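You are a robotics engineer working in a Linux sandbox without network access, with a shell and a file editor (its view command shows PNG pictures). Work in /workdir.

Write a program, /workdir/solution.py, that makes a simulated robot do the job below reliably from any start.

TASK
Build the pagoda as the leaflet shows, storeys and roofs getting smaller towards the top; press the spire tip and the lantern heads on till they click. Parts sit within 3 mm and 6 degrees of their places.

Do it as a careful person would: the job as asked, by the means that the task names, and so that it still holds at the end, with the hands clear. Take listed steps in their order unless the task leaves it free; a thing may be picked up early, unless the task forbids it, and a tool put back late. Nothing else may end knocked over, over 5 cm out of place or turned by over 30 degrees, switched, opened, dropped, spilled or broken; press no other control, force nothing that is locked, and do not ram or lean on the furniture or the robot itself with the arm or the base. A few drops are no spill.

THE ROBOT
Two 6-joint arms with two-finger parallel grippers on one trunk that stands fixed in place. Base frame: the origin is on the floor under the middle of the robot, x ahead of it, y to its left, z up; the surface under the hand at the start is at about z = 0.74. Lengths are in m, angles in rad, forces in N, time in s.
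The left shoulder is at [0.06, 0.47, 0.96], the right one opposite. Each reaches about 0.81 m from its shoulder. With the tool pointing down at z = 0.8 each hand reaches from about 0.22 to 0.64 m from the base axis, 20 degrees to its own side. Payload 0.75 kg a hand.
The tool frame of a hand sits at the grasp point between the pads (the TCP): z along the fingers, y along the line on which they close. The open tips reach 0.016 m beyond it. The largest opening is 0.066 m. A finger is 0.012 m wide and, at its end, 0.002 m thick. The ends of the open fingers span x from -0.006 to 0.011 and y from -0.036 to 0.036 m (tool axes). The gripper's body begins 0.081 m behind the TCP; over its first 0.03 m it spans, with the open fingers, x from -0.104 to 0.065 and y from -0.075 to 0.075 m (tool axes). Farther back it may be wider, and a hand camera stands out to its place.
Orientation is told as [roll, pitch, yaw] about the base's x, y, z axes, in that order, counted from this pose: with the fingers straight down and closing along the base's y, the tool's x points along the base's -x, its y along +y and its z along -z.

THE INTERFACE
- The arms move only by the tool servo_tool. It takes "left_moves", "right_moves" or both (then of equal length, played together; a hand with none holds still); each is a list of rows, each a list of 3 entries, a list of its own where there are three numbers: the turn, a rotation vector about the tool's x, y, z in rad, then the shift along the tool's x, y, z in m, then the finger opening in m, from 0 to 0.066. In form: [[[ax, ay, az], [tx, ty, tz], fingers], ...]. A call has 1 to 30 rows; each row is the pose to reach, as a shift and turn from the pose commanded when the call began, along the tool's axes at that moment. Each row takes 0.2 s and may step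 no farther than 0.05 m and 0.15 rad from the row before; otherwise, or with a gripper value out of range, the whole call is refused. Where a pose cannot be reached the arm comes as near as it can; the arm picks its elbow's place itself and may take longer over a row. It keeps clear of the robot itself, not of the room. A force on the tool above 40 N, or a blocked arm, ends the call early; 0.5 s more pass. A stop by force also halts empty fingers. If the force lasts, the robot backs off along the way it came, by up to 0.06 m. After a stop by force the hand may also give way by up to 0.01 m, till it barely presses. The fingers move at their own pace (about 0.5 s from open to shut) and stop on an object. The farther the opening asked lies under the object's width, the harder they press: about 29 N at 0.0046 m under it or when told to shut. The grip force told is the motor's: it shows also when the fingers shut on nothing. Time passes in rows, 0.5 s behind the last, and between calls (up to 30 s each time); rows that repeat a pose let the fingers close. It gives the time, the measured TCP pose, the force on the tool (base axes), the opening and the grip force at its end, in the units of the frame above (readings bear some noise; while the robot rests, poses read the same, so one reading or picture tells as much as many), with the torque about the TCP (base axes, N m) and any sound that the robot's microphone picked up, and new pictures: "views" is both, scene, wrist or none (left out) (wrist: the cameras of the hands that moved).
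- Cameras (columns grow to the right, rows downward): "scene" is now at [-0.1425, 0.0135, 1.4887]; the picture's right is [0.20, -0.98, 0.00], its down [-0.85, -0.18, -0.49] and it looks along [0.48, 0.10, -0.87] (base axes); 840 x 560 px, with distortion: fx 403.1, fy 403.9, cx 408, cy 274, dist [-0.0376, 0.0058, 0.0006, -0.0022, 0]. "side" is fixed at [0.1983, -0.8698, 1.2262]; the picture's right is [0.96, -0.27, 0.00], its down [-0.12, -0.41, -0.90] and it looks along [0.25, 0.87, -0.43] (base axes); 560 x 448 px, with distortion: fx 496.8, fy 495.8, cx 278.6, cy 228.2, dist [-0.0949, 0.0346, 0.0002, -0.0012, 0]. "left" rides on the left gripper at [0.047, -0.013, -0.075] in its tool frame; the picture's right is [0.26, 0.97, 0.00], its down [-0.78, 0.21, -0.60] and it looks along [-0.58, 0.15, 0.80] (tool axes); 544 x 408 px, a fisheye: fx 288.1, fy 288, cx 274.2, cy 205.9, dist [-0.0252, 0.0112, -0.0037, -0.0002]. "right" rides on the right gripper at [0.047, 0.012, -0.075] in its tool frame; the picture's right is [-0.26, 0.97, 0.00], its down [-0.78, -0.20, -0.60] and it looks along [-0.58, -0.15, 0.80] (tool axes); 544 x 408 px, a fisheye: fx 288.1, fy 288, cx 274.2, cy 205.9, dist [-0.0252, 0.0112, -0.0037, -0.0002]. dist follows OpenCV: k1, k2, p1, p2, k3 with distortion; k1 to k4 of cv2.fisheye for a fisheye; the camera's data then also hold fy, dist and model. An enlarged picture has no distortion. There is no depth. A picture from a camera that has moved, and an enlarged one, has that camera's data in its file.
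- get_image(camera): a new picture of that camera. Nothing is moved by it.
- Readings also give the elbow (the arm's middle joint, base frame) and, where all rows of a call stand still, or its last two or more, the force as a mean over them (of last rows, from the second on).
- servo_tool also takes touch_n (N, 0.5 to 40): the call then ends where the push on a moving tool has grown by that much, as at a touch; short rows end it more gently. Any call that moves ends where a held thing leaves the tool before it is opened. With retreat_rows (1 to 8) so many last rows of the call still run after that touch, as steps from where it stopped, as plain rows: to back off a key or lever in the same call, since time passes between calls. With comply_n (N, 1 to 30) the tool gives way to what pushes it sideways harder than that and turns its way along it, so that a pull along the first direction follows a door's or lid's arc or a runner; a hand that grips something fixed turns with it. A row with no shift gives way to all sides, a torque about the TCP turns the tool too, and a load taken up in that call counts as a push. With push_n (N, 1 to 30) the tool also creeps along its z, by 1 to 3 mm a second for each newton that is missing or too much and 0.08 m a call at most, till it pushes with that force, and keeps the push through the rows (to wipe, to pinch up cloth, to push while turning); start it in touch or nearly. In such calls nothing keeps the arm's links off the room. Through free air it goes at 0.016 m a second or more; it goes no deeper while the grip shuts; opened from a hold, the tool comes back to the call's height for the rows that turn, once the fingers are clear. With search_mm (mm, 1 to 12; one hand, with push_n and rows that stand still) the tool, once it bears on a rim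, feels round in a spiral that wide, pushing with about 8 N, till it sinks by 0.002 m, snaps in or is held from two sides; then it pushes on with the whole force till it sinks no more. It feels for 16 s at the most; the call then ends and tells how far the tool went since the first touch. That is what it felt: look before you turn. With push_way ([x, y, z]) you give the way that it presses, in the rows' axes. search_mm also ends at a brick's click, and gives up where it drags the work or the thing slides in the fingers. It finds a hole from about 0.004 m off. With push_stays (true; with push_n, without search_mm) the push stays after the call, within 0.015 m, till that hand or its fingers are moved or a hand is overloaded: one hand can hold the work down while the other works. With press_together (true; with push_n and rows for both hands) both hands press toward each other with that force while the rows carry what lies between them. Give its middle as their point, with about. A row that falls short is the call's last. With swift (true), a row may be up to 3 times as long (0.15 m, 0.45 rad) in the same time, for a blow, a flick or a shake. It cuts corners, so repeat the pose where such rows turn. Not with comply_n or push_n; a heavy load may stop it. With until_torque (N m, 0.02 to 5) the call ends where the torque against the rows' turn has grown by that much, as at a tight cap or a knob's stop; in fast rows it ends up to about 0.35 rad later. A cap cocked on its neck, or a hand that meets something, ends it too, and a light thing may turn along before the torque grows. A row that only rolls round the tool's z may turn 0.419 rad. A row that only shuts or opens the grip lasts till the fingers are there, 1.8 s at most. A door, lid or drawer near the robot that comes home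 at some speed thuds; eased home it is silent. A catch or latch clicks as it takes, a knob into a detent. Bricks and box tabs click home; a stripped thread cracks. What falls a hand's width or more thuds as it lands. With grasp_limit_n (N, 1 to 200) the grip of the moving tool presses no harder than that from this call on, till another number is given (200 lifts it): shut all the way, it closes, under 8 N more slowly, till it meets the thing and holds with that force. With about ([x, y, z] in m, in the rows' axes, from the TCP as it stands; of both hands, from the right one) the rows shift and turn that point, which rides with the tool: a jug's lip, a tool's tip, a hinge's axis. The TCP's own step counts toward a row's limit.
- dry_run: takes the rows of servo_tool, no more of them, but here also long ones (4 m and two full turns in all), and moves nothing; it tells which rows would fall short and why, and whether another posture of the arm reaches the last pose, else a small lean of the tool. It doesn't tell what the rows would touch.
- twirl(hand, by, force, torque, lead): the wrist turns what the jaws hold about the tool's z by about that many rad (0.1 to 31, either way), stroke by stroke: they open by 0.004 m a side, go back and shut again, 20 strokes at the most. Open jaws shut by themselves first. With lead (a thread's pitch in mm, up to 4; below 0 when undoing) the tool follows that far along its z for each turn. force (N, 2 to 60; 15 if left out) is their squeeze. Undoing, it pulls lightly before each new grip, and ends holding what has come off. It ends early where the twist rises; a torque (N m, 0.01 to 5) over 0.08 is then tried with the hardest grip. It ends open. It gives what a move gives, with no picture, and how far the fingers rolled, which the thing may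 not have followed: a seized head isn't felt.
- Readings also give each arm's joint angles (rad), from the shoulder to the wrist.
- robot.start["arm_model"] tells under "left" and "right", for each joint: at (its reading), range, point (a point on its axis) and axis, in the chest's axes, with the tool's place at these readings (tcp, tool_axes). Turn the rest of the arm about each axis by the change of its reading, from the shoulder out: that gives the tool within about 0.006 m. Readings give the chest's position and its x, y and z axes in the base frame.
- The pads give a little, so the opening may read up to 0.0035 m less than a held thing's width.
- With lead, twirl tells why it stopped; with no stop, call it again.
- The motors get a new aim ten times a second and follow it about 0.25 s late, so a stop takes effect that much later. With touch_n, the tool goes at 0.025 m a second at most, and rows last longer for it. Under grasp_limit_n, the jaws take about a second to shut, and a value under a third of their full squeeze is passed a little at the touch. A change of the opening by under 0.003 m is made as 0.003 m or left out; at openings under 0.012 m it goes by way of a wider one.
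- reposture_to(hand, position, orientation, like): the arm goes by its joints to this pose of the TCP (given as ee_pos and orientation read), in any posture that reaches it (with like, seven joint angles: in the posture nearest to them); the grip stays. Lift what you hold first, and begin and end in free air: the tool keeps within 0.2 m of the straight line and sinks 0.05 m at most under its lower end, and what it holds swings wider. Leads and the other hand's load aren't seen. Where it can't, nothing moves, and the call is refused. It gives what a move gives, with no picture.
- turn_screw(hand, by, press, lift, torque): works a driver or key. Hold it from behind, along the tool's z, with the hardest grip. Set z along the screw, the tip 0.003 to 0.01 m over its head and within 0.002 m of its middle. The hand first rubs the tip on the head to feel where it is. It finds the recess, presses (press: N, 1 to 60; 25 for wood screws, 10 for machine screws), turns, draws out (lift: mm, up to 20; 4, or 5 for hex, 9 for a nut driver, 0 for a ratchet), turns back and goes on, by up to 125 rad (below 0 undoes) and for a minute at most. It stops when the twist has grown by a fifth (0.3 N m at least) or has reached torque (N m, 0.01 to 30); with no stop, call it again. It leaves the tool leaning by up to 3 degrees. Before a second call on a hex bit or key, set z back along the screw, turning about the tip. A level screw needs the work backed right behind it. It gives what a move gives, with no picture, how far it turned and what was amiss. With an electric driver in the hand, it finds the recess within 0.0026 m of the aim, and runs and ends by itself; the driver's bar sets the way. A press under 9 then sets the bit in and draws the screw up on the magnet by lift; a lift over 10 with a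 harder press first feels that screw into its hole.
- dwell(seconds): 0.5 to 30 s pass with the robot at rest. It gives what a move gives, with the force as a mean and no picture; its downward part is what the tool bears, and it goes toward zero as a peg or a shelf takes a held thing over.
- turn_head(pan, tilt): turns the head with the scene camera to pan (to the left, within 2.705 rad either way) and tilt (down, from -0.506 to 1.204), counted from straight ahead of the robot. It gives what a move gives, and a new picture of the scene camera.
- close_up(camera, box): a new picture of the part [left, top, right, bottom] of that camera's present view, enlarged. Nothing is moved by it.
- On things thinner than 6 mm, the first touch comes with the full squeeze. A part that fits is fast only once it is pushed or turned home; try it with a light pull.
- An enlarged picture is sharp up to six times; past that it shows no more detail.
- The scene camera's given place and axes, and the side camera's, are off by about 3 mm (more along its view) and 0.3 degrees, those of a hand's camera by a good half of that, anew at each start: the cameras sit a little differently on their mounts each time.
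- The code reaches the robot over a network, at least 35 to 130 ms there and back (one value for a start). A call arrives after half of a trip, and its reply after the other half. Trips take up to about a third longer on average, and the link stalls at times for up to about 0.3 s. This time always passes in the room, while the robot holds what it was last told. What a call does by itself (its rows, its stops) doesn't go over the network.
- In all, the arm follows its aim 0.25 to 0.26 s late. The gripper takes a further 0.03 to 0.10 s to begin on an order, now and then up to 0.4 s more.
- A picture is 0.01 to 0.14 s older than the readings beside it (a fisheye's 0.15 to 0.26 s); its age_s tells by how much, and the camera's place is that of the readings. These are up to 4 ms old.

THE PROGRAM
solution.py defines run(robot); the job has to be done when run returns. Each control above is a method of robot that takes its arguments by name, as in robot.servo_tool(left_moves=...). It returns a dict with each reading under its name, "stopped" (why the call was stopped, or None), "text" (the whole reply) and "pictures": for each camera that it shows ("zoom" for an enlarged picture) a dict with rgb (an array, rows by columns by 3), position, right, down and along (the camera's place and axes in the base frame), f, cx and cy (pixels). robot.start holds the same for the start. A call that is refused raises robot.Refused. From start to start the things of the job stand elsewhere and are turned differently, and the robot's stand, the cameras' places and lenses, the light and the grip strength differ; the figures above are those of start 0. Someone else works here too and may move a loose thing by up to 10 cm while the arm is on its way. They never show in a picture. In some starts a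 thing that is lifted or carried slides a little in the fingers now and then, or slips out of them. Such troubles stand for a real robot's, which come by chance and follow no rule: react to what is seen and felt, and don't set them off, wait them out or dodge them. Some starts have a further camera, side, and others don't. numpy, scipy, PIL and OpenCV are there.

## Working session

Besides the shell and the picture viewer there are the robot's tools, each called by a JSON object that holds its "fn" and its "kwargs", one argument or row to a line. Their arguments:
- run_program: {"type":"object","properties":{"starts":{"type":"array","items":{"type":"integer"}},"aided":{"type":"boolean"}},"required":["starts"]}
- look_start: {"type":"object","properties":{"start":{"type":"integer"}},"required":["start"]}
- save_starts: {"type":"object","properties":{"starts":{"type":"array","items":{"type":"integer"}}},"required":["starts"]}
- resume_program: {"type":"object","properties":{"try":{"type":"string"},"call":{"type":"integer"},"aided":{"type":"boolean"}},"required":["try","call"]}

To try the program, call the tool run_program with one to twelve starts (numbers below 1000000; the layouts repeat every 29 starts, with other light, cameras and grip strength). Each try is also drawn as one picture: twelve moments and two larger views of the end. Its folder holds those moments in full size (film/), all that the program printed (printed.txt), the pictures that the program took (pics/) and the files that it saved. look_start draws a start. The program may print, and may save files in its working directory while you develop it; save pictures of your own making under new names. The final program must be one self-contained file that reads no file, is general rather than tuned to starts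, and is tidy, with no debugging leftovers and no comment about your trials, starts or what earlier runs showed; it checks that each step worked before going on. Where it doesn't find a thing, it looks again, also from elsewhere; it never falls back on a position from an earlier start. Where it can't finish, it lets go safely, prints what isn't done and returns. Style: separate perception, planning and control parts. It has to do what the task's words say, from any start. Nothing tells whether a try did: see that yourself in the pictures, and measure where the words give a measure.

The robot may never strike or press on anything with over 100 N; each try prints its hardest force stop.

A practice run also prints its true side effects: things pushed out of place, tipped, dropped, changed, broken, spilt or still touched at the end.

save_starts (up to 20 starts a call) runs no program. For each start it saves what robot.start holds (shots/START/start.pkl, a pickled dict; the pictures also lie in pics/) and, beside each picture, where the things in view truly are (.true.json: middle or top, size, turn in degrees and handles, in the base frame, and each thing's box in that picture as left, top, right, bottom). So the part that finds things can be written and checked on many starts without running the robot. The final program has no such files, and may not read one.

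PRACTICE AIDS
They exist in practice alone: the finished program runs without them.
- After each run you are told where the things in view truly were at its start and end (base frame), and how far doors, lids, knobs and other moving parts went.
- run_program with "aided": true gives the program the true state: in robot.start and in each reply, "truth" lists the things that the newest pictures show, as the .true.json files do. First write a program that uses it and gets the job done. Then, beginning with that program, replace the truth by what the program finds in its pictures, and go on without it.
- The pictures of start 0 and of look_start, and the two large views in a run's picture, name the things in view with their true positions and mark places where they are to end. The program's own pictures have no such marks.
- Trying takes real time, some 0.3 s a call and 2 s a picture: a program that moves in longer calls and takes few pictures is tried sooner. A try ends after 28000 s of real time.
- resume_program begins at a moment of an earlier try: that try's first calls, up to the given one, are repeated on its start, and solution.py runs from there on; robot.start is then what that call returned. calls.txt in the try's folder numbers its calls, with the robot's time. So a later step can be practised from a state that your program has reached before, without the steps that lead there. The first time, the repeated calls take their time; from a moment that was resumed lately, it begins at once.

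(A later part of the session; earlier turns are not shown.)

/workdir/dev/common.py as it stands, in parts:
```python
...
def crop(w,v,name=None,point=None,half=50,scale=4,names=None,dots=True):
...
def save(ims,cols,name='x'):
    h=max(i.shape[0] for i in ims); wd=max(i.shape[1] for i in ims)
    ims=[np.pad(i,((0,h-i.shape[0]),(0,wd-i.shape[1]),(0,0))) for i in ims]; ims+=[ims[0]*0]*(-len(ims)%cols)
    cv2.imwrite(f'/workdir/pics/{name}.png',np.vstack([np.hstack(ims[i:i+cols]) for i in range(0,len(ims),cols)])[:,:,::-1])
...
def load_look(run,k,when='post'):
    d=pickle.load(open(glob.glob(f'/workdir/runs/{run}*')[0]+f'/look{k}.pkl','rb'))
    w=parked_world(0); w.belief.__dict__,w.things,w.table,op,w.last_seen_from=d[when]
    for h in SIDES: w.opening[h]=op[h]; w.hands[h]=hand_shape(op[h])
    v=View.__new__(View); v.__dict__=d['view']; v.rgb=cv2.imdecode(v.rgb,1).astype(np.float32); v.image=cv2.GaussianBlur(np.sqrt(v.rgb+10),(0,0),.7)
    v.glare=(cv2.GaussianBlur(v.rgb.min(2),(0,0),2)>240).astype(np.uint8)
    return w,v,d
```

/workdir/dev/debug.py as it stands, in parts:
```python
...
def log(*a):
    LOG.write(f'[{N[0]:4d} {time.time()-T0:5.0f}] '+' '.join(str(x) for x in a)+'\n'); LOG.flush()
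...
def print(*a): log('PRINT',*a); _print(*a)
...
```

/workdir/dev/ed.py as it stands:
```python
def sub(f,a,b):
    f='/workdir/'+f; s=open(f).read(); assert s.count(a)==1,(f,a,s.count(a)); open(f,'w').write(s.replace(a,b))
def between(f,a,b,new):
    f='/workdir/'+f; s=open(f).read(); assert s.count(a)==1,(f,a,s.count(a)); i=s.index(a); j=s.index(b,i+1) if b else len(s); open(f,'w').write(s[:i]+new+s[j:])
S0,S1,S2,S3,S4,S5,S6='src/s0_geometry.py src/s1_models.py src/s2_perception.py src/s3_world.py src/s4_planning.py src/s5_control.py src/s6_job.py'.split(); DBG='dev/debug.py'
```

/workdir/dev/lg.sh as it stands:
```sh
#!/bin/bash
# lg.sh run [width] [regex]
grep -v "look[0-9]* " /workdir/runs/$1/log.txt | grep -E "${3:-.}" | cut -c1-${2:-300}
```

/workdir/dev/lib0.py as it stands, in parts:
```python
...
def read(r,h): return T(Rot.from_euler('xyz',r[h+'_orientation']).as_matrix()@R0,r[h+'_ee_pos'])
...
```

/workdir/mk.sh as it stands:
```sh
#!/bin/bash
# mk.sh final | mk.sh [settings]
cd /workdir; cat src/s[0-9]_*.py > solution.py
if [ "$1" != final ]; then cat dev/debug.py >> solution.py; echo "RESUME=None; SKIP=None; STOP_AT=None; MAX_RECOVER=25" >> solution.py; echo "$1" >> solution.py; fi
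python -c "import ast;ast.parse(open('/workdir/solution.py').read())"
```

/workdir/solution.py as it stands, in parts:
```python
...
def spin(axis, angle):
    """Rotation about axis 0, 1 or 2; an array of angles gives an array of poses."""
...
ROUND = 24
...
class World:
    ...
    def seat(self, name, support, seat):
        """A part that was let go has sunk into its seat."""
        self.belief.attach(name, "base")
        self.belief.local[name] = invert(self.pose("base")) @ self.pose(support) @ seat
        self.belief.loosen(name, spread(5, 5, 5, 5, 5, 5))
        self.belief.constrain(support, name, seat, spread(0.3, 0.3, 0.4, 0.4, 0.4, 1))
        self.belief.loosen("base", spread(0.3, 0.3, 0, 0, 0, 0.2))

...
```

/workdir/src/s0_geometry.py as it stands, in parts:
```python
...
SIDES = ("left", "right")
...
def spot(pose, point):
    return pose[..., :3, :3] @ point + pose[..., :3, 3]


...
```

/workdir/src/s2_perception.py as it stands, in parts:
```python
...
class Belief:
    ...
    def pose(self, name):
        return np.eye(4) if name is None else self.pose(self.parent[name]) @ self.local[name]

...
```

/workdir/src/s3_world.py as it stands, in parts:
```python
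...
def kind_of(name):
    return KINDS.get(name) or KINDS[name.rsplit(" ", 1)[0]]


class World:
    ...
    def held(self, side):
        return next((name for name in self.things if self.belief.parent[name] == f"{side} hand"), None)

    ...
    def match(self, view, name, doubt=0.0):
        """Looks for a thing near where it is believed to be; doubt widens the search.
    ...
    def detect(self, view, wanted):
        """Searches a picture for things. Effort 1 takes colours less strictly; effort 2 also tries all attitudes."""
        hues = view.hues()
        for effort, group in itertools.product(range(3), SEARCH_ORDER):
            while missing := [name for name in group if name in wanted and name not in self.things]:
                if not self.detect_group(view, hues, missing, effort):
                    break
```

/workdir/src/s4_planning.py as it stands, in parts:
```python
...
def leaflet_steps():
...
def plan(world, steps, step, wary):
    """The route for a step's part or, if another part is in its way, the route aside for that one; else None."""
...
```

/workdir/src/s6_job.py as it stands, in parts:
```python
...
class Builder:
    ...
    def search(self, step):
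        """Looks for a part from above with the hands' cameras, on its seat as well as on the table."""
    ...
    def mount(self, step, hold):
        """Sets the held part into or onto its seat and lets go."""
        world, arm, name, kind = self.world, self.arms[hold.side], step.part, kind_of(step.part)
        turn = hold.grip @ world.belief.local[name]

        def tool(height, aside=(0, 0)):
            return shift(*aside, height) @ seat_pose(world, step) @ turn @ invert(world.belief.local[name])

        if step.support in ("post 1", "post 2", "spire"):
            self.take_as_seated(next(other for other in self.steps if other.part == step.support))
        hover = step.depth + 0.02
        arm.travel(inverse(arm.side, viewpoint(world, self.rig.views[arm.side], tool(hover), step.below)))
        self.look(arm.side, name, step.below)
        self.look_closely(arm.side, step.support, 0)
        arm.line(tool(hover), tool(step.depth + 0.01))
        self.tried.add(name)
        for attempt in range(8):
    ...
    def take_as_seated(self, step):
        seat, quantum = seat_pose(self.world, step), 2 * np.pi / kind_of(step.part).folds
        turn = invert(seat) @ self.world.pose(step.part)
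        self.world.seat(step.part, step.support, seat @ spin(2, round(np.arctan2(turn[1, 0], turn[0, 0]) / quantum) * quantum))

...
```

```bash
cd /workdir/dev; cat > d5.py <<'EOF'
from common import *
np.seterr(all='ignore')
steps=leaflet_steps()
ims=[]
for spec in sys.argv[1:]:
    run,k,name=spec.split(':'); name=name.replace('_',' ')
    w,v,d=load_look(run,int(k)); t=time.time()
    w.things.discard(name)
    w.detect(v,[name])
    if name not in w.things: print(spec,'not found',time.time()-t); continue
    P=w.pose(name); print(spec,v.camera,spot(P,kind_of(name).shape.centre),'tilt',np.degrees(np.arccos(P[2,2])).round(),w.match(v,name)[0].support,round(time.time()-t))
    ims.append(crop(w,v,name,half=60 if v.camera=='scene' else 100,scale=3 if v.camera=='scene' else 2))
    for h in SIDES:
        if w.held(h): w.things.discard(w.held(h))
    step=[s for s in steps if s.part==name][0]; t=time.time()
    r=plan(w,steps,step,True)
    print('   plan',r and (r.name,r.cost,r.legs,r.skew),round(time.time()-t))
save(ims,4)
EOF
OMP_NUM_THREADS=1 python -W ignore d5.py 030_start0:50:storey_1 030_start4:186:tip
```

```text
030_start0:50:storey_1 scene [ 0.569 -0.215  0.776] tilt 33.0 0.90269405 14
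   plan ('storey 1', np.float64(18.262426137924194), [(1, np.int64(0), np.int64(1), np.int64(9))], np.float64(0.3490658503988659)) 0
030_start4:186:tip scene [ 0.463 -0.272  0.748] tilt 125.0 0.89447314 2
   plan ('tip', np.float64(22.950349807739258), [(1, np.int64(37), np.int64(1), np.int64(3)), (np.int64(37), np.int64(0), np.int64(0), np.int64(38))], np.float64(0.0)) 18
```

```bash
cd /workdir; cat > /tmp/e.py <<'EOF'
exec(open('/workdir/dev/ed.py').read())
sub(S6,'''        if step.support in ("post 1", "post 2", "spire"):''','''        if kind_of(step.support).folds == ROUND:''')
sub(S6,'''        self.world.seat(step.part, step.support, seat @ spin(2, round(np.arctan2(turn[1, 0], turn[0, 0]) / quantum) * quantum))''',
'''        yaw = round(np.arctan2(turn[1, 0], turn[0, 0]) / quantum) * quantum
        self.world.seat(step.part, step.support, seat @ spin(2, yaw))''')
EOF
python /tmp/e.py; awk 'length>120{print FILENAME": "FNR": "length}' src/*.py; ./mk.sh ""; python - <<'EOF'
import ast,builtins
src=open('/workdir/solution.py').read(); t=ast.parse(src)
defined=set(dir(builtins))
for n in ast.walk(t):
    if isinstance(n,(ast.FunctionDef,ast.ClassDef)): defined.add(n.name)
    elif isinstance(n,ast.Name) and isinstance(n.ctx,ast.Store): defined.add(n.id)
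    elif isinstance(n,ast.arg): defined.add(n.arg)
    elif isinstance(n,ast.alias): defined.add((n.asname or n.name).split('.')[0])
    elif isinstance(n,ast.ExceptHandler) and n.name: defined.add(n.name)
print({n.id for n in ast.walk(t) if isinstance(n,ast.Name) and n.id not in defined})
attrs={n.attr for n in ast.walk(t) if isinstance(n,ast.Attribute) and isinstance(n.ctx,ast.Store)}|defined
print({n.attr for n in ast.walk(t) if isinstance(n,ast.Attribute) and n.attr not in attrs and isinstance(n.value,ast.Name) and n.value.id in('self','world','arm','kind','step','hold','route','view','match')})
EOF
```

```text
src/s3_world.py: 434: 122
src/s4_planning.py: 246: 123
src/s4_planning.py: 275: 121
src/s4_planning.py: 322: 121
set()
set()
```

{"fn": "run_program", "kwargs": {
  "starts": [0,4,13,1,3,8,12,15],
  "aided": true
}}

```text
start 0: the program ran to its end; ended at 2473 s after 1713 calls; force stops 0; side effects: none; picture: runs/031_start0/film.png
truly, at the start (base frame, m): pagoda base middle [0.401, 0.021, 0.76], turned 69.0 degrees; stone stairs middle [0.33, -0.15, 0.761], turned -90.0 degrees; first storey middle [0.55, -0.32, 0.758], turned -90.0 degrees; first roof middle [0.581, 0.22, 0.762], turned 17.0 degrees; second storey middle [0.475, -0.15, 0.758], turned -90.0 degrees; second roof middle [0.418, 0.208, 0.762], turned -90.0 degrees; third storey middle [0.597, -0.413, 0.752], turned -47.0 degrees; third roof middle [0.595, 0.362, 0.762], turned -2.0 degrees; fourth storey middle [0.543, -0.207, 0.758], turned -92.0 degrees; fourth roof middle [0.331, 0.44, 0.757], turned -36.0 degrees; fifth storey middle [0.695, -0.262, 0.752], turned -74.0 degrees; fifth roof middle [0.452, 0.385, 0.765], turned -65.0 degrees; spire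 middle [0.475, -0.325, 0.777], turned -90.0 degrees; spire ring middle [0.302, -0.193, 0.752], turned 103.0 degrees; spire ring middle [0.461, -0.403, 0.746], turned -48.0 degrees; spire ring middle [0.425, -0.257, 0.752], turned 98.0 degrees
truly, at the end (base frame, m): pagoda base middle [0.402, 0.022, 0.76], turned 69.0 degrees; stone stairs middle [0.43, 0.011, 0.761], turned 69.0 degrees; first storey middle [0.379, 0.03, 0.784], turned -111.0 degrees; first roof middle [0.379, 0.03, 0.804], turned -21.0 degrees; second storey middle [0.379, 0.03, 0.821], turned -111.0 degrees; second roof middle [0.379, 0.03, 0.842], turned 69.0 degrees; third storey middle [0.38, 0.03, 0.859], turned 69.0 degrees; third roof middle [0.38, 0.03, 0.879], turned -111.0 degrees; fourth storey middle [0.38, 0.03, 0.896], turned -21.0 degrees; fourth roof middle [0.38, 0.03, 0.916], turned 69.0 degrees; fifth storey middle [0.38, 0.03, 0.933], turned -21.0 degrees; fifth roof middle [0.38, 0.03, 0.956], turned -21.0 degrees; spire middle [0.38, 0.031, 0.99], turned 102.0 degrees; spire ring middle [0.38, 0.031, 0.981], turned -42.0 degrees; spire ring middle [0.38, 0.031, 1.005], turned -177.0 degrees; spire ring middle [0.38, 0.031, 0.993], turned -25.0 degrees
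Trouble: the roof 2 isn't as it was.
Trouble: the roof 2 doesn't go on.
Trouble: the roof 3 doesn't go on.
Trouble: the left arm was stopped: stopped in row 7 (left hand): the held thing left the tool; the commanded pose is now the measured one.
Trouble: the ring 2 isn't as it was.
Trouble: the tip didn't click.
Trouble: the tip didn't click.
Trouble: the tip didn't click.
Trouble: the tip didn't click.
Trouble: the tip didn't click.
Trouble: the tip didn't click.
Trouble: the tip didn't click.
Trouble: the tip didn't click.
Trouble: the tip didn't click.
Not done: tip.
calls 1713 looks 262 real 4625s cpu 405s

start 4: the program ran to its end; ended at 2066 s after 1242 calls; force stops 0; side effects: none; picture: runs/031_start4/film.png
truly, at the start (base frame, m): pagoda base middle [0.435, 0.126, 0.76], turned -1.0 degrees; stone stairs middle [0.336, -0.087, 0.761], turned 71.0 degrees; first storey middle [0.55, -0.22, 0.758], turned -90.0 degrees; first roof middle [0.574, 0.327, 0.762], turned -85.0 degrees; second storey middle [0.475, -0.05, 0.758], turned -90.0 degrees; second roof middle [0.436, 0.312, 0.762], turned -85.0 degrees; third storey middle [0.614, -0.304, 0.752], turned 77.0 degrees; third roof middle [0.572, 0.473, 0.762], turned -85.0 degrees; fourth storey middle [0.645, -0.177, 0.752], turned 25.0 degrees; fourth roof middle [0.349, 0.455, 0.762], turned -85.0 degrees; fifth storey middle [0.58, -0.104, 0.758], turned 7.0 degrees; fifth roof middle [0.459, 0.464, 0.765], turned -85.0 degrees; spire middle [0.475, -0.225, 0.777], turned -90.0 degrees; spire ring middle [0.517, -0.102, 0.752], turned -84.0 degrees; spire ring middle [0.383, -0.123, 0.752], turned -179.0 degrees; spire ring middle [0.394, -0.198, 0.752], turned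 3.0 degrees
truly, at the end (base frame, m): pagoda base middle [0.435, 0.126, 0.76], turned -1.0 degrees; stone stairs middle [0.435, 0.095, 0.761], turned -1.0 degrees; first storey middle [0.435, 0.15, 0.784], turned 89.0 degrees; first roof middle [0.436, 0.15, 0.804], turned -1.0 degrees; second storey middle [0.436, 0.15, 0.821], turned -91.0 degrees; second roof middle [0.436, 0.15, 0.842], turned 179.0 degrees; third storey middle [0.436, 0.15, 0.859], turned -91.0 degrees; third roof middle [0.436, 0.15, 0.879], turned -91.0 degrees; fourth storey middle [0.437, 0.15, 0.896], turned -91.0 degrees; fourth roof middle [0.437, 0.15, 0.916], turned 179.0 degrees; fifth storey middle [0.437, 0.15, 0.933], turned 89.0 degrees; fifth roof middle [0.437, 0.15, 0.956], turned -91.0 degrees; spire middle [0.437, 0.151, 0.99], turned -123.0 degrees; spire ring middle [0.438, 0.15, 0.981], turned 138.0 degrees; spire ring middle [0.437, 0.151, 1.005], turned 127.0 degrees; spire ring middle [0.438, 0.15, 0.993], turned -178.0 degrees
Trouble: the right arm was stopped: stopped in row 6 (right hand): the held thing left the tool; the commanded pose is now the measured one.
Trouble: the storey 5 doesn't go on.
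The pagoda is built.
calls 1242 looks 207 real 3679s cpu 335s

start 13: the program ran to its end; ended at 1301 s after 906 calls; force stops 0; side effects: none; picture: runs/031_start13/film.png
truly, at the start (base frame, m): pagoda base middle [0.455, 0.009, 0.76], turned -96.0 degrees; stone stairs middle [0.33, -0.15, 0.761], turned -90.0 degrees; first storey middle [0.55, -0.32, 0.758], turned -90.0 degrees; first roof middle [0.551, 0.203, 0.762], turned -90.0 degrees; second storey middle [0.459, -0.176, 0.758], turned -69.0 degrees; second roof middle [0.412, 0.198, 0.762], turned -90.0 degrees; third storey middle [0.554, -0.412, 0.752], turned -125.0 degrees; third roof middle [0.56, 0.349, 0.762], turned -90.0 degrees; fourth storey middle [0.559, -0.179, 0.758], turned -79.0 degrees; fourth roof middle [0.328, 0.325, 0.762], turned 105.0 degrees; fifth storey middle [0.708, -0.268, 0.752], turned 57.0 degrees; fifth roof middle [0.446, 0.348, 0.765], turned -90.0 degrees; spire middle [0.475, -0.325, 0.777], turned -90.0 degrees; spire ring middle [0.4, -0.15, 0.752], turned -90.0 degrees; spire ring middle [0.452, -0.404, 0.746], turned -107.0 degrees; spire ring middle [0.481, -0.278, 0.752], turned 134.0 degrees
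truly, at the end (base frame, m): pagoda base middle [0.455, 0.009, 0.76], turned -96.0 degrees; stone stairs middle [0.425, 0.012, 0.761], turned -96.0 degrees; first storey middle [0.48, 0.006, 0.784], turned -96.0 degrees; first roof middle [0.481, 0.006, 0.804], turned -6.0 degrees; second storey middle [0.481, 0.006, 0.821], turned -96.0 degrees; second roof middle [0.481, 0.006, 0.842], turned 84.0 degrees; third storey middle [0.481, 0.006, 0.859], turned -96.0 degrees; third roof middle [0.482, 0.005, 0.879], turned -96.0 degrees; fourth storey middle [0.482, 0.005, 0.896], turned -96.0 degrees; fourth roof middle [0.351, 0.485, 0.756], turned 179.0 degrees; fifth storey middle [0.708, -0.268, 0.752], turned 57.0 degrees; fifth roof middle [0.446, 0.348, 0.765], turned -90.0 degrees; spire middle [0.475, -0.325, 0.777], turned -90.0 degrees; spire ring middle [0.4, -0.15, 0.752], turned -90.0 degrees; spire ring middle [0.452, -0.404, 0.746], turned -107.0 degrees; spire ring middle [0.481, -0.278, 0.752], turned 135.0 degrees
Trouble: the storey 4 doesn't go on.
Trouble: the roof 4 doesn't go on.
Trouble: no grip brings the roof 4 to its seat.
Trouble: no grip brings the roof 4 to its seat.
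Trouble: no grip brings the roof 4 to its seat.
Trouble: no grip brings the roof 4 to its seat.
Trouble: no grip brings the roof 4 to its seat.
Trouble: no grip brings the roof 4 to its seat.
Trouble: no grip brings the roof 4 to its seat.
Trouble: no grip brings the roof 4 to its seat.
Not done: roof 4, storey 5, roof 5, spire, ring 1, ring 2, ring 3, tip.
calls 906 looks 146 real 2396s cpu 297s

start 1: the program ran to its end; ended at 1857 s after 1183 calls; force stops 0; side effects: none; picture: runs/031_start1/film.png
truly, at the start (base frame, m): pagoda base middle [0.421, 0.079, 0.76], turned 98.0 degrees; stone stairs middle [0.286, -0.109, 0.761], turned -36.0 degrees; first storey middle [0.599, -0.284, 0.752], turned -102.0 degrees; first roof middle [0.507, 0.262, 0.762], turned -90.0 degrees; second storey middle [0.425, -0.1, 0.758], turned -90.0 degrees; second roof middle [0.368, 0.258, 0.762], turned -90.0 degrees; third storey middle [0.536, -0.363, 0.752], turned 178.0 degrees; third roof middle [0.518, 0.397, 0.762], turned -3.0 degrees; fourth storey middle [0.635, -0.183, 0.752], turned 26.0 degrees; fourth roof middle [0.293, 0.408, 0.762], turned -90.0 degrees; fifth storey middle [0.5, -0.185, 0.758], turned -90.0 degrees; fifth roof middle [0.403, 0.408, 0.765], turned -90.0 degrees; spire middle [0.425, -0.275, 0.777], turned -90.0 degrees; spire ring middle [0.35, -0.1, 0.752], turned -90.0 degrees; spire ring middle [0.361, -0.146, 0.752], turned -141.0 degrees; spire ring middle [0.491, -0.289, 0.752], turned -3.0 degrees
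truly, at the end (base frame, m): pagoda base middle [0.421, 0.079, 0.76], turned 98.0 degrees; stone stairs middle [0.451, 0.083, 0.761], turned 98.0 degrees; first storey middle [0.396, 0.076, 0.784], turned -82.0 degrees; first roof middle [0.397, 0.076, 0.804], turned -172.0 degrees; second storey middle [0.397, 0.076, 0.821], turned 8.0 degrees; second roof middle [0.397, 0.076, 0.842], turned 8.0 degrees; third storey middle [0.397, 0.076, 0.859], turned -172.0 degrees; third roof middle [0.398, 0.076, 0.879], turned 8.0 degrees; fourth storey middle [0.398, 0.077, 0.896], turned 98.0 degrees; fourth roof middle [0.398, 0.077, 0.916], turned 98.0 degrees; fifth storey middle [0.398, 0.077, 0.933], turned -82.0 degrees; fifth roof middle [0.398, 0.076, 0.956], turned 97.0 degrees; spire middle [0.399, 0.077, 0.99], turned 56.0 degrees; spire ring middle [0.399, 0.077, 0.981], turned -61.0 degrees; spire ring middle [0.399, 0.077, 0.993], turned -122.0 degrees; spire ring middle [0.399, 0.077, 1.005], turned -36.0 degrees
Trouble: the left arm was stopped: stopped in row 13 (left hand): the held thing left the tool; the commanded pose is now the measured one.
Trouble: the left arm was stopped: stopped in row 7 (left hand): the held thing left the tool; the commanded pose is now the measured one.
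Trouble: the tip didn't click.
Trouble: the tip leans.
The pagoda is built.
calls 1183 looks 193 real 3367s cpu 305s

start 3: the program ran to its end; ended at 2377 s after 1185 calls; force stops 0; side effects: none; picture: runs/031_start3/film.png
truly, at the start (base frame, m): pagoda base middle [0.398, 0.116, 0.76], turned 10.0 degrees; stone stairs middle [0.362, -0.052, 0.761], turned 131.0 degrees; first storey middle [0.564, -0.206, 0.758], turned -90.0 degrees; first roof middle [0.557, 0.312, 0.762], turned -90.0 degrees; second storey middle [0.493, -0.059, 0.758], turned 80.0 degrees; second roof middle [0.35, 0.303, 0.762], turned 32.0 degrees; third storey middle [0.6, -0.303, 0.752], turned -114.0 degrees; third roof middle [0.567, 0.458, 0.762], turned -90.0 degrees; fourth storey middle [0.564, -0.036, 0.758], turned -90.0 degrees; fourth roof middle [0.351, 0.472, 0.762], turned 20.0 degrees; fifth storey middle [0.674, -0.116, 0.752], turned 144.0 degrees; fifth roof middle [0.453, 0.458, 0.765], turned -90.0 degrees; spire middle [0.489, -0.211, 0.777], turned -90.0 degrees; spire ring middle [0.414, -0.036, 0.752], turned -90.0 degrees; spire ring middle [0.43, -0.111, 0.752], turned 43.0 degrees; spire ring middle [0.491, -0.132, 0.752], turned -165.0 degrees
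truly, at the end (base frame, m): pagoda base middle [0.398, 0.116, 0.76], turned 10.0 degrees; stone stairs middle [0.403, 0.086, 0.761], turned 10.0 degrees; first storey middle [0.394, 0.141, 0.784], turned -80.0 degrees; first roof middle [0.394, 0.14, 0.804], turned 10.0 degrees; second storey middle [0.393, 0.14, 0.821], turned 10.0 degrees; second roof middle [0.394, 0.14, 0.842], turned 100.0 degrees; third storey middle [0.394, 0.14, 0.859], turned 10.0 degrees; third roof middle [0.394, 0.14, 0.879], turned -170.0 degrees; fourth storey middle [0.394, 0.14, 0.896], turned 100.0 degrees; fourth roof middle [0.394, 0.14, 0.916], turned 10.0 degrees; fifth storey middle [0.394, 0.14, 0.933], turned -170.0 degrees; fifth roof middle [0.394, 0.14, 0.956], turned -80.0 degrees; spire middle [0.394, 0.141, 0.99], turned -114.0 degrees; spire ring middle [0.395, 0.141, 0.993], turned -103.0 degrees; spire ring middle [0.394, 0.14, 0.981], turned 179.0 degrees; spire ring middle [0.395, 0.141, 1.005], turned -35.0 degrees
Trouble: the post 2 isn't as it was.
Trouble: no grip brings the post 2 to its seat.
Trouble: no grip brings the post 2 to its seat.
Trouble: no grip brings the post 2 to its seat.
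Trouble: no grip brings the post 2 to its seat.
Trouble: the post 2 isn't as it was.
Trouble: the post 2 isn't as it was.
Trouble: the post 2 isn't as it was.
Trouble: the post 2 isn't as it was.
Trouble: the head 1 isn't as it was.
Not done: post 2, head 2.
calls 1185 looks 196 real 4108s cpu 691s

start 8: the program ran to its end; ended at 1801 s after 1266 calls; force stops 0; side effects: none; picture: runs/031_start8/film.png
truly, at the start (base frame, m): pagoda base middle [0.38, 0.265, 0.76], turned -85.0 degrees; stone stairs middle [0.301, 0.067, 0.761], turned -27.0 degrees; first storey middle [0.609, -0.07, 0.752], turned 147.0 degrees; first roof middle [0.519, 0.468, 0.762], turned -85.0 degrees; second storey middle [0.392, -0.158, 0.752], turned -140.0 degrees; second roof middle [0.38, 0.452, 0.762], turned -85.0 degrees; third storey middle [0.435, 0.017, 0.758], turned 13.0 degrees; third roof middle [0.516, 0.615, 0.762], turned -85.0 degrees; fourth storey middle [0.5, 0.1, 0.758], turned -90.0 degrees; fourth roof middle [0.293, 0.595, 0.762], turned -85.0 degrees; fifth storey middle [0.516, 0.03, 0.758], turned -85.0 degrees; fifth roof middle [0.402, 0.605, 0.765], turned -85.0 degrees; spire middle [0.425, -0.075, 0.777], turned -90.0 degrees; spire ring middle [0.383, 0.114, 0.752], turned 72.0 degrees; spire ring middle [0.35, 0.045, 0.752], turned -90.0 degrees; spire ring middle [0.279, -0.059, 0.752], turned -151.0 degrees
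truly, at the end (base frame, m): pagoda base middle [0.38, 0.265, 0.76], turned -85.0 degrees; stone stairs middle [0.35, 0.262, 0.761], turned -85.0 degrees; first storey middle [0.405, 0.267, 0.784], turned -85.0 degrees; first roof middle [0.405, 0.267, 0.804], turned -85.0 degrees; second storey middle [0.406, 0.267, 0.821], turned 95.0 degrees; second roof middle [0.406, 0.267, 0.842], turned -85.0 degrees; third storey middle [0.406, 0.266, 0.859], turned 5.0 degrees; third roof middle [0.407, 0.266, 0.879], turned -85.0 degrees; fourth storey middle [0.407, 0.266, 0.896], turned 95.0 degrees; fourth roof middle [0.407, 0.266, 0.916], turned -175.0 degrees; fifth storey middle [0.407, 0.266, 0.933], turned 95.0 degrees; fifth roof middle [0.408, 0.266, 0.956], turned -175.0 degrees; spire middle [0.408, 0.266, 0.99], turned 41.0 degrees; spire ring middle [0.408, 0.266, 0.993], turned 158.0 degrees; spire ring middle [0.408, 0.266, 0.981], turned -121.0 degrees; spire ring middle [0.408, 0.266, 1.005], turned 17.0 degrees
Trouble: the roof 4 doesn't go on.
Trouble: the roof 5 doesn't go on.
Trouble: the tip isn't as it was.
The pagoda is built.
calls 1266 looks 215 real 3312s cpu 294s

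start 12: the program ran to its end; ended at 2442 s after 986 calls; force stops 0; side effects: pagoda storey0 is still touched; picture: runs/031_start12/film.png
truly, at the start (base frame, m): pagoda base middle [0.413, 0.245, 0.76], turned -90.0 degrees; stone stairs middle [0.28, 0.1, 0.761], turned -90.0 degrees; first storey middle [0.5, -0.07, 0.758], turned -90.0 degrees; first roof middle [0.5, 0.449, 0.762], turned 98.0 degrees; second storey middle [0.425, 0.1, 0.758], turned -90.0 degrees; second roof middle [0.364, 0.465, 0.762], turned -86.0 degrees; third storey middle [0.408, 0.03, 0.758], turned -173.0 degrees; third roof middle [0.541, 0.579, 0.762], turned -97.0 degrees; fourth storey middle [0.5, 0.1, 0.758], turned -90.0 degrees; fourth roof middle [0.271, 0.68, 0.757], turned -3.0 degrees; fifth storey middle [0.521, 0.026, 0.758], turned -60.0 degrees; fifth roof middle [0.384, 0.595, 0.765], turned 93.0 degrees; spire middle [0.425, -0.075, 0.777], turned -90.0 degrees; spire ring middle [0.351, 0.068, 0.752], turned -100.0 degrees; spire ring middle [0.517, -0.151, 0.746], turned -70.0 degrees; spire ring middle [0.316, 0.001, 0.752], turned 15.0 degrees
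truly, at the end (base frame, m): pagoda base middle [0.416, 0.242, 0.76], turned -89.0 degrees; stone stairs middle [0.386, 0.241, 0.761], turned -89.0 degrees; first storey middle [0.417, 0.303, 0.811], turned 1.0 degrees; first roof middle [0.446, 0.229, 0.801], turned 91.0 degrees; second storey middle [0.447, 0.219, 0.815], turned 1.0 degrees; second roof middle [0.447, 0.175, 0.821], turned 169.0 degrees; third storey middle [0.444, 0.164, 0.833], turned -11.0 degrees; third roof middle [0.366, 0.06, 0.781], turned -130.0 degrees; fourth storey middle [0.373, 0.068, 0.768], turned -40.0 degrees; fourth roof middle [0.447, -0.011, 0.775], turned 177.0 degrees; fifth storey middle [0.447, -0.011, 0.758], turned 86.0 degrees; fifth roof middle [0.458, 0.152, 0.767], turned -13.0 degrees; spire middle [0.425, -0.075, 0.777], turned -90.0 degrees; spire ring middle [0.342, 0.057, 0.752], turned -106.0 degrees; spire ring middle [0.517, -0.151, 0.746], turned -70.0 degrees; spire ring middle [0.316, 0.001, 0.752], turned 15.0 degrees
Trouble: the roof 5 isn't on its seat.
Trouble: the head 2 isn't as it was.
Trouble: no grip brings the stairs to its seat.
Trouble: no grip brings the post 1 to its seat.
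Trouble: no grip brings the post 1 to its seat.
Trouble: the fingers didn't close on the head 2.
Trouble: no grip brings the post 1 to its seat.
Trouble: the post 1 isn't as it was.
Trouble: the post 1 isn't as it was.
Trouble: the post 1 isn't as it was.
Trouble: the post 1 isn't as it was.
Trouble: no grip brings the post 1 to its seat.
Trouble: no grip brings the post 2 to its seat.
Trouble: no grip brings the post 2 to its seat.
Trouble: no grip brings the post 2 to its seat.
Trouble: no grip brings the post 2 to its seat.
Trouble: no grip brings the post 2 to its seat.
Trouble: no grip brings the post 2 to its seat.
Trouble: no grip brings the post 2 to its seat.
Trouble: the post 2 isn't as it was.
Trouble: no grip brings the post 2 to its seat.
Trouble: no grip brings the storey 1 to its seat.
Trouble: the storey 1 isn't as it was.
Trouble: the storey 1 isn't as it was.
Traceback (most recent call last):
  File "solution.py", line 2343, in run
    b.build(); b.finish()
    ~~~~~~~^^
  File "solution.py", line 1840, in build
    self.attempt(self.recover)
    ~~~~~~~~~~~~^^^^^^^^^^^^^^
  File "solution.py", line 1845, in attempt
    action(*arguments)
    ~~~~~~^^^^^^^^^^^^
  File "solution.py", line 2217, in <lambda>
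    old=getattr(cls,name); setattr(cls,name,lambda self,*a,**k:f(old,self,*a,**k))
                                                               ~^^^^^^^^^^^^^^^^^
  File "solution.py", line 2326, in _
    if RECOVERS[0]>MAX_RECOVER: raise SystemError('too many recoveries')
                                ^^^^^^^^^^^^^^^^^^^^^^^^^^^^^^^^^^^^^^^^
SystemError: too many recoveries

calls 986 looks 187 real 6575s cpu 3447s

start 15: the program ran to its end; ended at 2237 s after 1138 calls; force stops 0; side effects: none; picture: runs/031_start15/film.png
truly, at the start (base frame, m): pagoda base middle [0.448, 0.328, 0.76], turned -86.0 degrees; stone stairs middle [0.338, 0.155, 0.761], turned -91.0 degrees; first storey middle [0.555, -0.018, 0.758], turned -91.0 degrees; first roof middle [0.559, 0.52, 0.762], turned -88.0 degrees; second storey middle [0.476, 0.132, 0.758], turned 59.0 degrees; second roof middle [0.369, 0.541, 0.762], turned 1.0 degrees; third storey middle [0.294, -0.112, 0.752], turned -103.0 degrees; third roof middle [0.691, 0.653, 0.756], turned -88.0 degrees; fourth storey middle [0.569, 0.135, 0.758], turned -114.0 degrees; fourth roof middle [0.34, 0.66, 0.762], turned -88.0 degrees; fifth storey middle [0.581, 0.074, 0.758], turned -179.0 degrees; fifth roof middle [0.443, 0.747, 0.759], turned 96.0 degrees; spire middle [0.48, -0.022, 0.777], turned -91.0 degrees; spire ring middle [0.408, 0.154, 0.752], turned -91.0 degrees; spire ring middle [0.375, 0.097, 0.752], turned -8.0 degrees; spire ring middle [0.506, -0.101, 0.746], turned -102.0 degrees
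truly, at the end (base frame, m): pagoda base middle [0.448, 0.328, 0.76], turned -86.0 degrees; stone stairs middle [0.418, 0.326, 0.761], turned -86.0 degrees; first storey middle [0.473, 0.33, 0.784], turned -86.0 degrees; first roof middle [0.473, 0.33, 0.804], turned -176.0 degrees; second storey middle [0.474, 0.329, 0.821], turned 94.0 degrees; second roof middle [0.474, 0.329, 0.842], turned 4.0 degrees; third storey middle [0.474, 0.329, 0.859], turned 94.0 degrees; third roof middle [0.474, 0.329, 0.879], turned -85.0 degrees; fourth storey middle [0.474, 0.329, 0.896], turned -175.0 degrees; fourth roof middle [0.474, 0.329, 0.916], turned 95.0 degrees; fifth storey middle [0.474, 0.329, 0.933], turned -85.0 degrees; fifth roof middle [0.475, 0.329, 0.956], turned -86.0 degrees; spire middle [0.475, 0.33, 0.99], turned -98.0 degrees; spire ring middle [0.475, 0.33, 0.993], turned -81.0 degrees; spire ring middle [0.475, 0.331, 1.005], turned -21.0 degrees; spire ring middle [0.475, 0.33, 0.981], turned 7.0 degrees
Trouble: the left arm was stopped: stopped in row 8 (left hand): the held thing left the tool; the commanded pose is now the measured one.
Trouble: the roof 3 doesn't go on.
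Trouble: the tip doesn't sit right.
Trouble: no grip brings the tip to its seat.
Trouble: no grip brings the tip to its seat.
Trouble: no grip brings the tip to its seat.
Trouble: no grip brings the tip to its seat.
Trouble: the tip isn't as it was.
Trouble: the tip isn't as it was.
Trouble: the tip isn't as it was.
Trouble: the tip isn't as it was.
Not done: tip.
calls 1138 looks 199 real 4448s cpu 1106s
```

```bash
cd /workdir; dev/lg.sh 031_start13 330 | awk '/MOUNT storey 4/{f=1} f' | head -70
```

```text
[ 500  1342] MOUNT storey 4 right [475.  -1. 904.] lean31 o52 q[0.73 0.78 0.99 0.44 1.01 2.21]
[ 515  1383]   approach up [0.8 -0.8 -3.7] [-1.4 -0.7 -3.7] [0.3 1.1 2.0] [0.9 1.4 1.7] [0.2 0.0 -0.9] n 10 tilt [0.0 0.1 -0.1]
[ 517  1388]   lower [-0.2 -0.5 -5.7]3 [-1.0 -1.3 -5.5]7 tilt [-0.5 0.1 0.1]
[ 526  1407]   approach up [-0.5 0.3 -4.2] [0.6 -0.8 0.5] [-0.3 -0.1 0.0] n 6 tilt [-0.1 0.2 0.2]
[ 530  1416]   lower [0.0 0.4 -5.5]2 [-0.3 -0.0 -5.6]5 [-0.8 -1.3 -5.5]6 [-0.7 -0.9 -5.4]8 tilt [-0.2 0.1 -0.2]
[ 538  1435]   approach up [0.0 0.0 -2.9] [0.3 -0.3 1.5] [-0.3 0.5 0.4] n 5 tilt [-0.1 -0.0 0.0]
[ 541  1443]   lower [-1.2 -0.1 -5.4]5 [-1.2 -0.8 -5.3]7 [-1.1 -0.4 -4.9]9 tilt [-0.1 0.3 -0.0]
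[ 550  1460]   approach up [0.4 1.0 -1.3] [-1.9 -1.9 -3.3] [0.5 0.1 0.4] n 6 tilt [0.2 0.0 -0.0]
[ 553  1468]   lower [-0.2 -1.6 -6.5]5 [-0.4 -2.2 -6.4]6 [-0.6 -2.5 -6.2]10 tilt [-0.8 0.1 0.1]
[ 564  1492]   approach up [0.8 0.6 -0.4] [-0.3 -0.3 -1.3] [-0.8 -0.1 -1.1] [-0.3 -0.6 -0.8] n 8 tilt [-0.3 0.1 -0.0]
[ 569  1505]   lower [-0.5 -0.2 -6.6]4 [-0.7 -0.4 -6.4]4 [-0.8 -0.4 -6.5]6 [-0.8 -1.1 -6.5]5 [-1.4 -3.4 -6.1]9 tilt [-0.8 0.7 0.1]
[ 575  1522]   approach up [0.5 -0.1 -1.9] [0.3 -0.3 0.3] n 3 tilt [0.1 -0.0 -0.0]
[ 578  1530]   lower [-0.0 -1.2 -6.4]3 [-0.6 -2.8 -5.8]7 [-0.3 -2.4 -5.7]11 tilt [-0.8 0.3 -0.1]
[ 586  1549]   approach up [-0.4 0.1 -3.4] [-1.0 1.3 0.9] [0.2 -0.3 -1.0] n 5 tilt [0.2 0.4 -0.1]
[ 589  1557]   lower [0.4 -1.5 -6.4]4 [0.0 -2.4 -6.0]4 [-0.9 -3.0 -6.2]9 tilt [-0.8 0.4 0.0]
[ 600  1580]   approach up [-0.7 -0.8 -1.5] [0.2 -0.7 -0.9] [-0.4 0.3 -0.9] n 8 tilt [0.0 0.2 -0.2]
[ 605  1594]   lower [0.2 -0.5 -5.9]3 [0.1 -0.7 -5.8]5 [-0.1 -0.7 -5.8]5 [-0.4 -0.9 -5.8]6 [-1.0 -2.4 -5.1]11 tilt [-0.9 0.2 0.1]
[ 606  1596] PRINT Trouble: the storey 4 doesn't go on.
[ 606  1596] RECOVER
[ 615  1617] SURVEY missing [] 2s
[ 615  1622] PUT_DOWN storey 4 right [ 398. -241.  765.] lean31 o65 q[ 0.73  0.8   1.46 -0.29  1.36 -0.44]
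[ 622  1657]   lower [-0.6 -1.0 -11.2]2 [-1.5 -2.6 -8.2]3 [-1.4 -2.5 -8.1]7 tilt [-0.4 0.5 0.1]
[ 626  1667] RECOVER
[ 636  1685] SURVEY missing [] 2s
[ 636  1685] PICK storey 4 right [ 400. -238.  765.] lean30 o65 q[ 0.73  0.8   1.44 -0.28  1.36 -0.45]
[ 644  1708]   approach up [-1.4 -2.9 -3.0] [-0.4 0.5 0.2] n 3 tilt [0.2 0.0 -0.0]
[ 647  1713]   grasp w-1.2 [-1.1 -0.3 -0.4 0.3 -0.1 -0.0]
[ 648  1717] MOUNT storey 4 right [476.   7. 904.] lean30 o52 q[0.75 0.81 0.91 0.39 1.06 2.27]
[ 664  1760]   approach up [1.4 -0.1 -1.7] [-0.0 0.1 1.1] [-0.6 0.4 -0.1] [0.7 0.6 1.1] [0.1 -0.0 -0.5] n 10 tilt [-0.1 0.0 0.4]
[ 666  1765]   lower [-0.0 -0.1 -3.3]2 [-0.4 0.2 0.2]2 tilt [-0.2 0.0 0.2]
[ 671  1779]   lower [-1.1 0.2 -4.5]3 [-1.0 -1.0 -3.8]4 [-1.0 -0.9 -3.6]4 [-1.1 -0.9 -3.6]6 [-1.3 -0.9 -3.4]10 tilt [-0.4 0.3 -0.0]
[ 676  1794]   seat storey 4 [-0.0 0.2 -0.5] tilt 0.8 truth err ('[-4.6 7.1 -0.5 0.5]', 0)
[ 679  1804] PICK roof 4 left [321. 322. 784.] lean30 o35 q[-0.7   0.5   1.99  0.31  1.12  0.4 ]
[ 688  1820]   approach up [-2.2 3.6 -3.7] [-0.8 0.2 -0.4] n 4 tilt [0.2 0.0 0.1]
[ 691  1824]   grasp w-0.9 [0.6 -0.1 -0.5 -0.1 0.4 0.0]
[ 692  1828] MOUNT roof 4 left [468.  15. 940.] lean30 o35 q[-0.97  0.73  0.95  0.44  1.15  2.14]
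[ 704  1861]   approach up [1.1 -1.7 1.6] [0.4 -0.1 0.7] [1.1 -5.3 -3.6] [0.2 -0.3 0.2] n 6 tilt [-0.1 -0.0 0.3]
[ 707  1868]   lower [-0.6 1.0 -5.3]5 [-0.3 0.3 -5.1]5 [-1.9 1.6 -4.7]10 tilt [0.5 0.6 0.1]
[ 715  1882]   approach up [0.8 -0.3 -2.2] [-0.6 -0.2 0.3] [0.1 0.4 0.0] n 6 tilt [-0.1 -0.1 0.2]
[ 717  1887]   lower [0.3 2.1 -4.3]7 [0.6 1.5 -4.2]7 tilt [-0.1 0.3 0.0]
[ 724  1900]   approach up [0.2 0.2 -3.2] [-0.7 2.0 -1.7] [1.2 -5.4 -2.9] [0.1 0.2 1.2] n 5 tilt [0.0 0.0 0.1]
[ 726  1904]   lower [0.0 1.1 -4.4]4 [-1.9 2.1 -3.7]8 tilt [0.2 0.8 0.3]
[ 732  1917]   approach up [0.1 -0.1 -0.0] n 4 tilt [0.1 0.2 0.1]
[ 735  1927]   lower [1.1 -0.6 -4.2]2 [-0.5 0.9 -4.6]6 [-0.8 0.7 -3.6]9 tilt [0.0 0.4 -0.2]
[ 743  1945]   approach up [1.3 -1.3 -0.7] [-0.0 -0.5 -0.6] [-0.4 0.5 -0.7] n 6 tilt [0.2 0.1 -0.0]
[ 745  1950]   lower [-0.4 0.4 -4.2]6 [0.5 0.7 -3.5]7 tilt [-0.0 0.2 0.1]
[ 756  1967]   approach up [-0.2 -0.4 -3.2] [0.6 0.6 1.0] [-0.6 -0.6 -0.5] [0.7 0.4 -0.4] [0.5 0.1 -0.3] n 9 tilt [-0.0 -0.2 -0.2]
[ 758  1971]   lower [-0.5 1.7 -4.0]6 [-0.8 2.0 -3.5]8 tilt [-0.1 0.7 0.5]
[ 768  1987]   approach up [0.3 -0.9 -2.1] [0.1 1.1 -0.2] [-0.5 -0.0 0.1] [-0.2 0.4 -0.1] n 8 tilt [0.3 0.1 -0.1]
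[ 771  1994]   lower [0.3 0.3 -3.7]4 [-0.3 0.8 -3.5]5 [-0.8 1.0 -3.3]7 tilt [-0.0 0.4 0.4]
[ 776  2005]   approach up [-0.2 -0.3 -3.5] [-0.3 0.1 0.3] n 3 tilt [-0.0 0.1 -0.0]
[ 779  2012]   lower [-0.4 1.0 -3.4]5 [-0.6 1.6 -3.0]7 [-0.4 1.3 -2.8]11 tilt [0.2 0.4 0.0]
[ 780  2015] PRINT Trouble: the roof 4 doesn't go on.
[ 780  2015] RECOVER
[ 790  2041]   seat head 1 [0.3 2.2 5.1] tilt 0.7 truth err None
[ 790  2041]   seat head 2 [-0.0 2.8 6.0] tilt 1.0 truth err None
[ 790  2042] SURVEY missing [] 5s
[ 790  2045] PUT_DOWN roof 4 left [346. 492. 779.] lean35 o48 q[0.05 0.58 1.89 0.04 1.28 0.02]
[ 797  2076]   lower [-2.3 0.4 -12.2]3 [-1.8 0.2 -8.7]2 [-2.0 0.5 -5.6]3 [-2.2 0.4 -5.2]10 tilt [0.1 0.6 0.1]
[ 801  2084] RECOVER
[ 810  2100]   seat head 1 [-0.1 -0.6 1.0] tilt 1.0 truth err None
[ 810  2100]   seat head 2 [-0.0 -0.1 1.6] tilt 0.9 truth err None
[ 810  2101] SURVEY missing [] 3s
[ 810  2101] PICK roof 4 left [348. 491. 778.] lean30 o48 q[0.06 0.54 1.95 0.03 1.18 0.05]
[ 812  2112]   ENTER roof 4 left [353 464 760] tilt 155 0.99
[ 812  2112]   RECONSIDERED roof 4 left [353 464 760] tilt 0 -> 155 0.99
[ 812  2118] PRINT Trouble: no grip brings the roof 4 to its seat.
[ 812  2118] RECOVER
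[ 821  2136]   ENTER roof 4 scene [337 489 758] tilt 1 0.90
[ 821  2136] SURVEY missing [] 2s
```

```bash
cd /workdir; cat > dev/att.py <<'EOF'
import sys,glob,re
for d in sorted(glob.glob(f'/workdir/runs/{sys.argv[1]}*')):
    out=[]; cur=None
    for l in open(d+'/log.txt'):
        if m:=re.search(r'MOUNT (\w+)( \d)? (\w)',l): cur=[(m[1][:2] if m[1]!='storey' else 'S')+(m[2] or '').strip()+('' if m[3]=='l' else 'R'),0]; out.append(cur)
        elif re.search('PICK|PRESS|PUT_DOWN|RECOVER',l): cur=None
        elif cur and ('approach' in l) and cur[0][:2] not in('he','ti'): cur[1]+=1
        elif cur and ' lower' in l and cur[0][:2] in('he','ti'): cur[1]+=1
    print(d.split('/')[-1],' '.join(f'{a}:{b}' for a,b in out if b>1),'/',len(out))
EOF
python dev/att.py 029; python dev/att.py 030; python dev/att.py 031; python dev/drift.py 031_start13 031_start0 031_start8 2>&1 | cut -c1-250
```

```text
029_start14 he2:2 / 5
029_start17  / 5
029_start18  / 5
029_start2 he1:2 / 5
029_start22 he1:6 / 5
029_start25  / 4
029_start27 po1R:2 he1:2 / 5
029_start5 he1:2 / 5
030_start0 he2:2 / 6
030_start10 ti:2 / 21
030_start11 spR:2 / 20
030_start13  / 20
030_start4 po1R:2 he1:2 / 21
030_start6  / 22
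030_start7 he2R:2 / 20
030_start9 he1:2 / 10
031_start0 po2R:2 he1:6 S2R:7 ro2:8 ro3:8 ro4:3 spR:3 / 24
031_start1 he1:2 / 22
031_start12 st:2 S5:2 ro5:4 / 15
031_start13 he1:2 S4R:8 ro4:8 / 14
031_start15 he2:2 ro2:2 ro3:8 ro5:2 / 21
031_start3 he1:2 / 19
031_start4 S2:2 S3:2 S5:8 spR:2 / 21
031_start8 he2:5 ro4:8 ro5:8 / 23
031_start13 radial from left [ 0.67 -0.74] base tilt belief [ 0.205 -1.524]
  true    0.1,-0.4 |  1.1,-0.4 |  1.1,-0.4 |  1.1,-0.4 |  1.1,-0.4 |  2.1,-1.4 |  2.1,-1.4
  belief -0.0, 0.2 |  0.0, 0.4 |  0.3, 0.4 |  0.8, 0.1 |  1.5, 0.4 |  1.9,-0.1 |  2.0,-0.3
  yaw          0.0 |       0.0 |       0.0 |       0.0 |       0.0 |       0.0 |       0.0
031_start0 radial from left [ 0.59 -0.81] base tilt belief [-2.471 -0.148]
  true    0.3,-1.0 |  0.3,-1.0 |  0.3,-1.0 |  0.3,-1.0 |  1.3,-1.0 |  1.3,-1.0 |  1.3,-1.0 |  1.3,-1.0 |  1.3,-1.0 |  1.3,-1.0 |  1.3, 0.0
  belief  0.1,-0.0 |  0.0,-0.4 |  0.7,-0.5 |  0.6,-0.5 |  0.9,-1.2 |  1.2,-1.2 |  1.3,-1.2 |  1.7,-0.8 |  1.7,-0.7 |  1.8,-1.1 |  1.8,-1.1
  yaw          0.0 |       0.0 |       0.0 |       0.0 |       0.0 |       0.0 |       0.0 |       0.0 |       0.0 |       0.0
031_start8 radial from left [ 0.86 -0.51] base tilt belief [ 4.485 -0.891]
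  true    0.1,-0.2 |  0.1,-0.2 |  1.1,-0.2 |  1.1,-0.2 |  1.1,-1.2 |  2.1,-1.2 |  2.1,-1.2 |  2.1,-1.2 |  2.1,-1.2 |  3.1,-1.2 |  3.1,-1.2
  belief  0.2,-0.3 |  0.3,-0.5 |  0.4,-0.6 |  0.4,-0.8 |  0.7,-0.9 |  1.3,-1.1 |  1.4,-1.2 |  1.4,-1.5 |  1.0,-1.4 |  1.3,-1.4 |  1.3,-1.4
  yaw          0.0 |       0.0 |       0.0 |       0.0 |       0.0 |       0.0 |       0.0 |       0.0 |       0.0 |       0.0
```

```bash
cd /workdir; awk '/MOUNT storey 4/{f=1} f' runs/031_start13/log.txt | grep look | head -12 | cut -c1-330; cat dev/lk.py
```

```text
[ 502  1351]   look84 right f288 1.1s x1: roof 3 0.73/105/4.9/s14, storey 4 0.97/56/0.3/s1, parts tray 0.70/274/3.1/s9, head 1 0.74/122/4.8/s25, ring 1 0.80/113/0.3/s2, ring 2 0.76/113/0.7/s1, roof tray 0.75/57/0.5/s0, base 0.56/18/0.6/s0  
[ 504  1359]   look85 right f288 0.9s x1: storey 4 0.97/56/0.3/s1, roof 3 0.90/56/4.1/s8, head 1 0.73/117/1.7/s2, ring 1 0.72/116/0.3/s0, parts tray 0.74/135/0.2/s0, roof tray 0.80/118/1.1/s4, head 2 NO, ring 2 0.62/86/0.4/s0, base 0.72/21/6.2/s2, roof 4 0.71/25/0.7/s1  
[ 505  1365]   look86 right f803 1.7s x4: storey 4 0.98/56/0.2/s1, head 1 NO, roof 3 0.68/22/4.9/s10, base NO  
[ 519  1394]   look87 right f288 2.4s x4: storey 4 0.98/56/0.1/s0, roof 3 NO, head 1 NO, ring 1 0.72/116/0.5/s3, parts tray 0.72/136/0.4/s3, roof tray 0.84/118/0.6/s4, head 2 NO, base NO, ring 2 0.75/36/0.2/s0, roof 4 0.42/26/0.3/s1 MISSING {'head 1'}
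[ 520  1399]   look88 right f804 0.7s x3: storey 4 0.98/56/0.1/s0, head 1 NO, roof 3 NO  
[ 532  1422]   look89 right f288 2.3s x4: storey 4 0.98/56/0.1/s0, roof 3 NO, head 1 NO, ring 1 0.69/116/0.1/s0, parts tray 0.69/135/0.2/s1, roof tray 0.86/117/0.2/s3, base NO, head 2 NO, ring 2 0.57/50/0.3/s0, roof 4 0.55/22/0.3/s0 MISSING {'head 1'}
[ 533  1427]   look90 right f809 0.7s x3: storey 4 0.98/56/0.1/s0, head 1 NO, roof 3 NO  
[ 543  1449]   look91 right f288 2.0s x4: storey 4 0.98/56/0.1/s1, roof 3 NO, head 1 0.49/114/3.6/s32, ring 1 0.69/116/0.3/s0, parts tray 0.68/135/0.3/s2, roof tray 0.87/118/0.3/s2, base 0.53/33/14.8/s14, ring 2 0.66/55/0.1/s0, roof 4 NO  
[ 544  1452]   look92 right f809 0.2s x1: storey 4 0.98/56/0.2/s1, roof 3 NO  
[ 555  1474]   look93 right f288 2.6s x4: storey 4 0.97/56/0.2/s1, roof 3 NO, head 1 NO, ring 1 0.72/116/0.4/s1, parts tray 0.71/137/0.4/s4, roof tray 0.88/118/0.4/s2, ring 2 0.65/102/0.4/s2, base NO, head 2 NO, roof 4 NO MISSING {'head 1'}
[ 556  1479]   look94 right f809 0.6s x3: storey 4 0.98/56/0.1/s0, head 1 NO, roof 3 NO  
[ 571  1511]   look95 right f288 2.9s x4: storey 4 0.97/56/0.1/s1, roof 3 NO, head 1 NO, ring 1 0.73/116/0.6/s3, parts tray 0.72/137/0.2/s2, roof tray 0.78/117/0.3/s1, ring 2 0.63/102/0.3/s1, base NO, head 2 NO, roof 4 0.79/23/0.1/s0 MISSING {'head 1'}
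# lk.py run cols look[:name[:half[:dots]]] ...
exec(open('/workdir/dev/common.py').read())
ims=[]
for a in sys.argv[3:]:
    p=a.split(':'); w,v,d=load_look(sys.argv[1],int(p[0]))
    if len(p)>1 and p[1]:
        half=int(p[2]) if len(p)>2 else 68; im=crop(w,v,p[1].replace('_',' '),half=half,scale=max(1,round(272/half)),names=sorted(w.things),dots=len(p)<4)
    else: im=overlay(w,v,label=False,names=['base'] if len(p)>3 else None) if len(p)<4 else v.rgb.astype(np.uint8)
    cv2.putText(im,p[0],(5,20),0,.7,(255,255,0),2); ims.append(im)
save(ims,int(sys.argv[2]))
```

```bash
cd /workdir; python -W ignore dev/lk.py 031_start13 3 84 85 86 87 88 91
```

```text
(no output)
```

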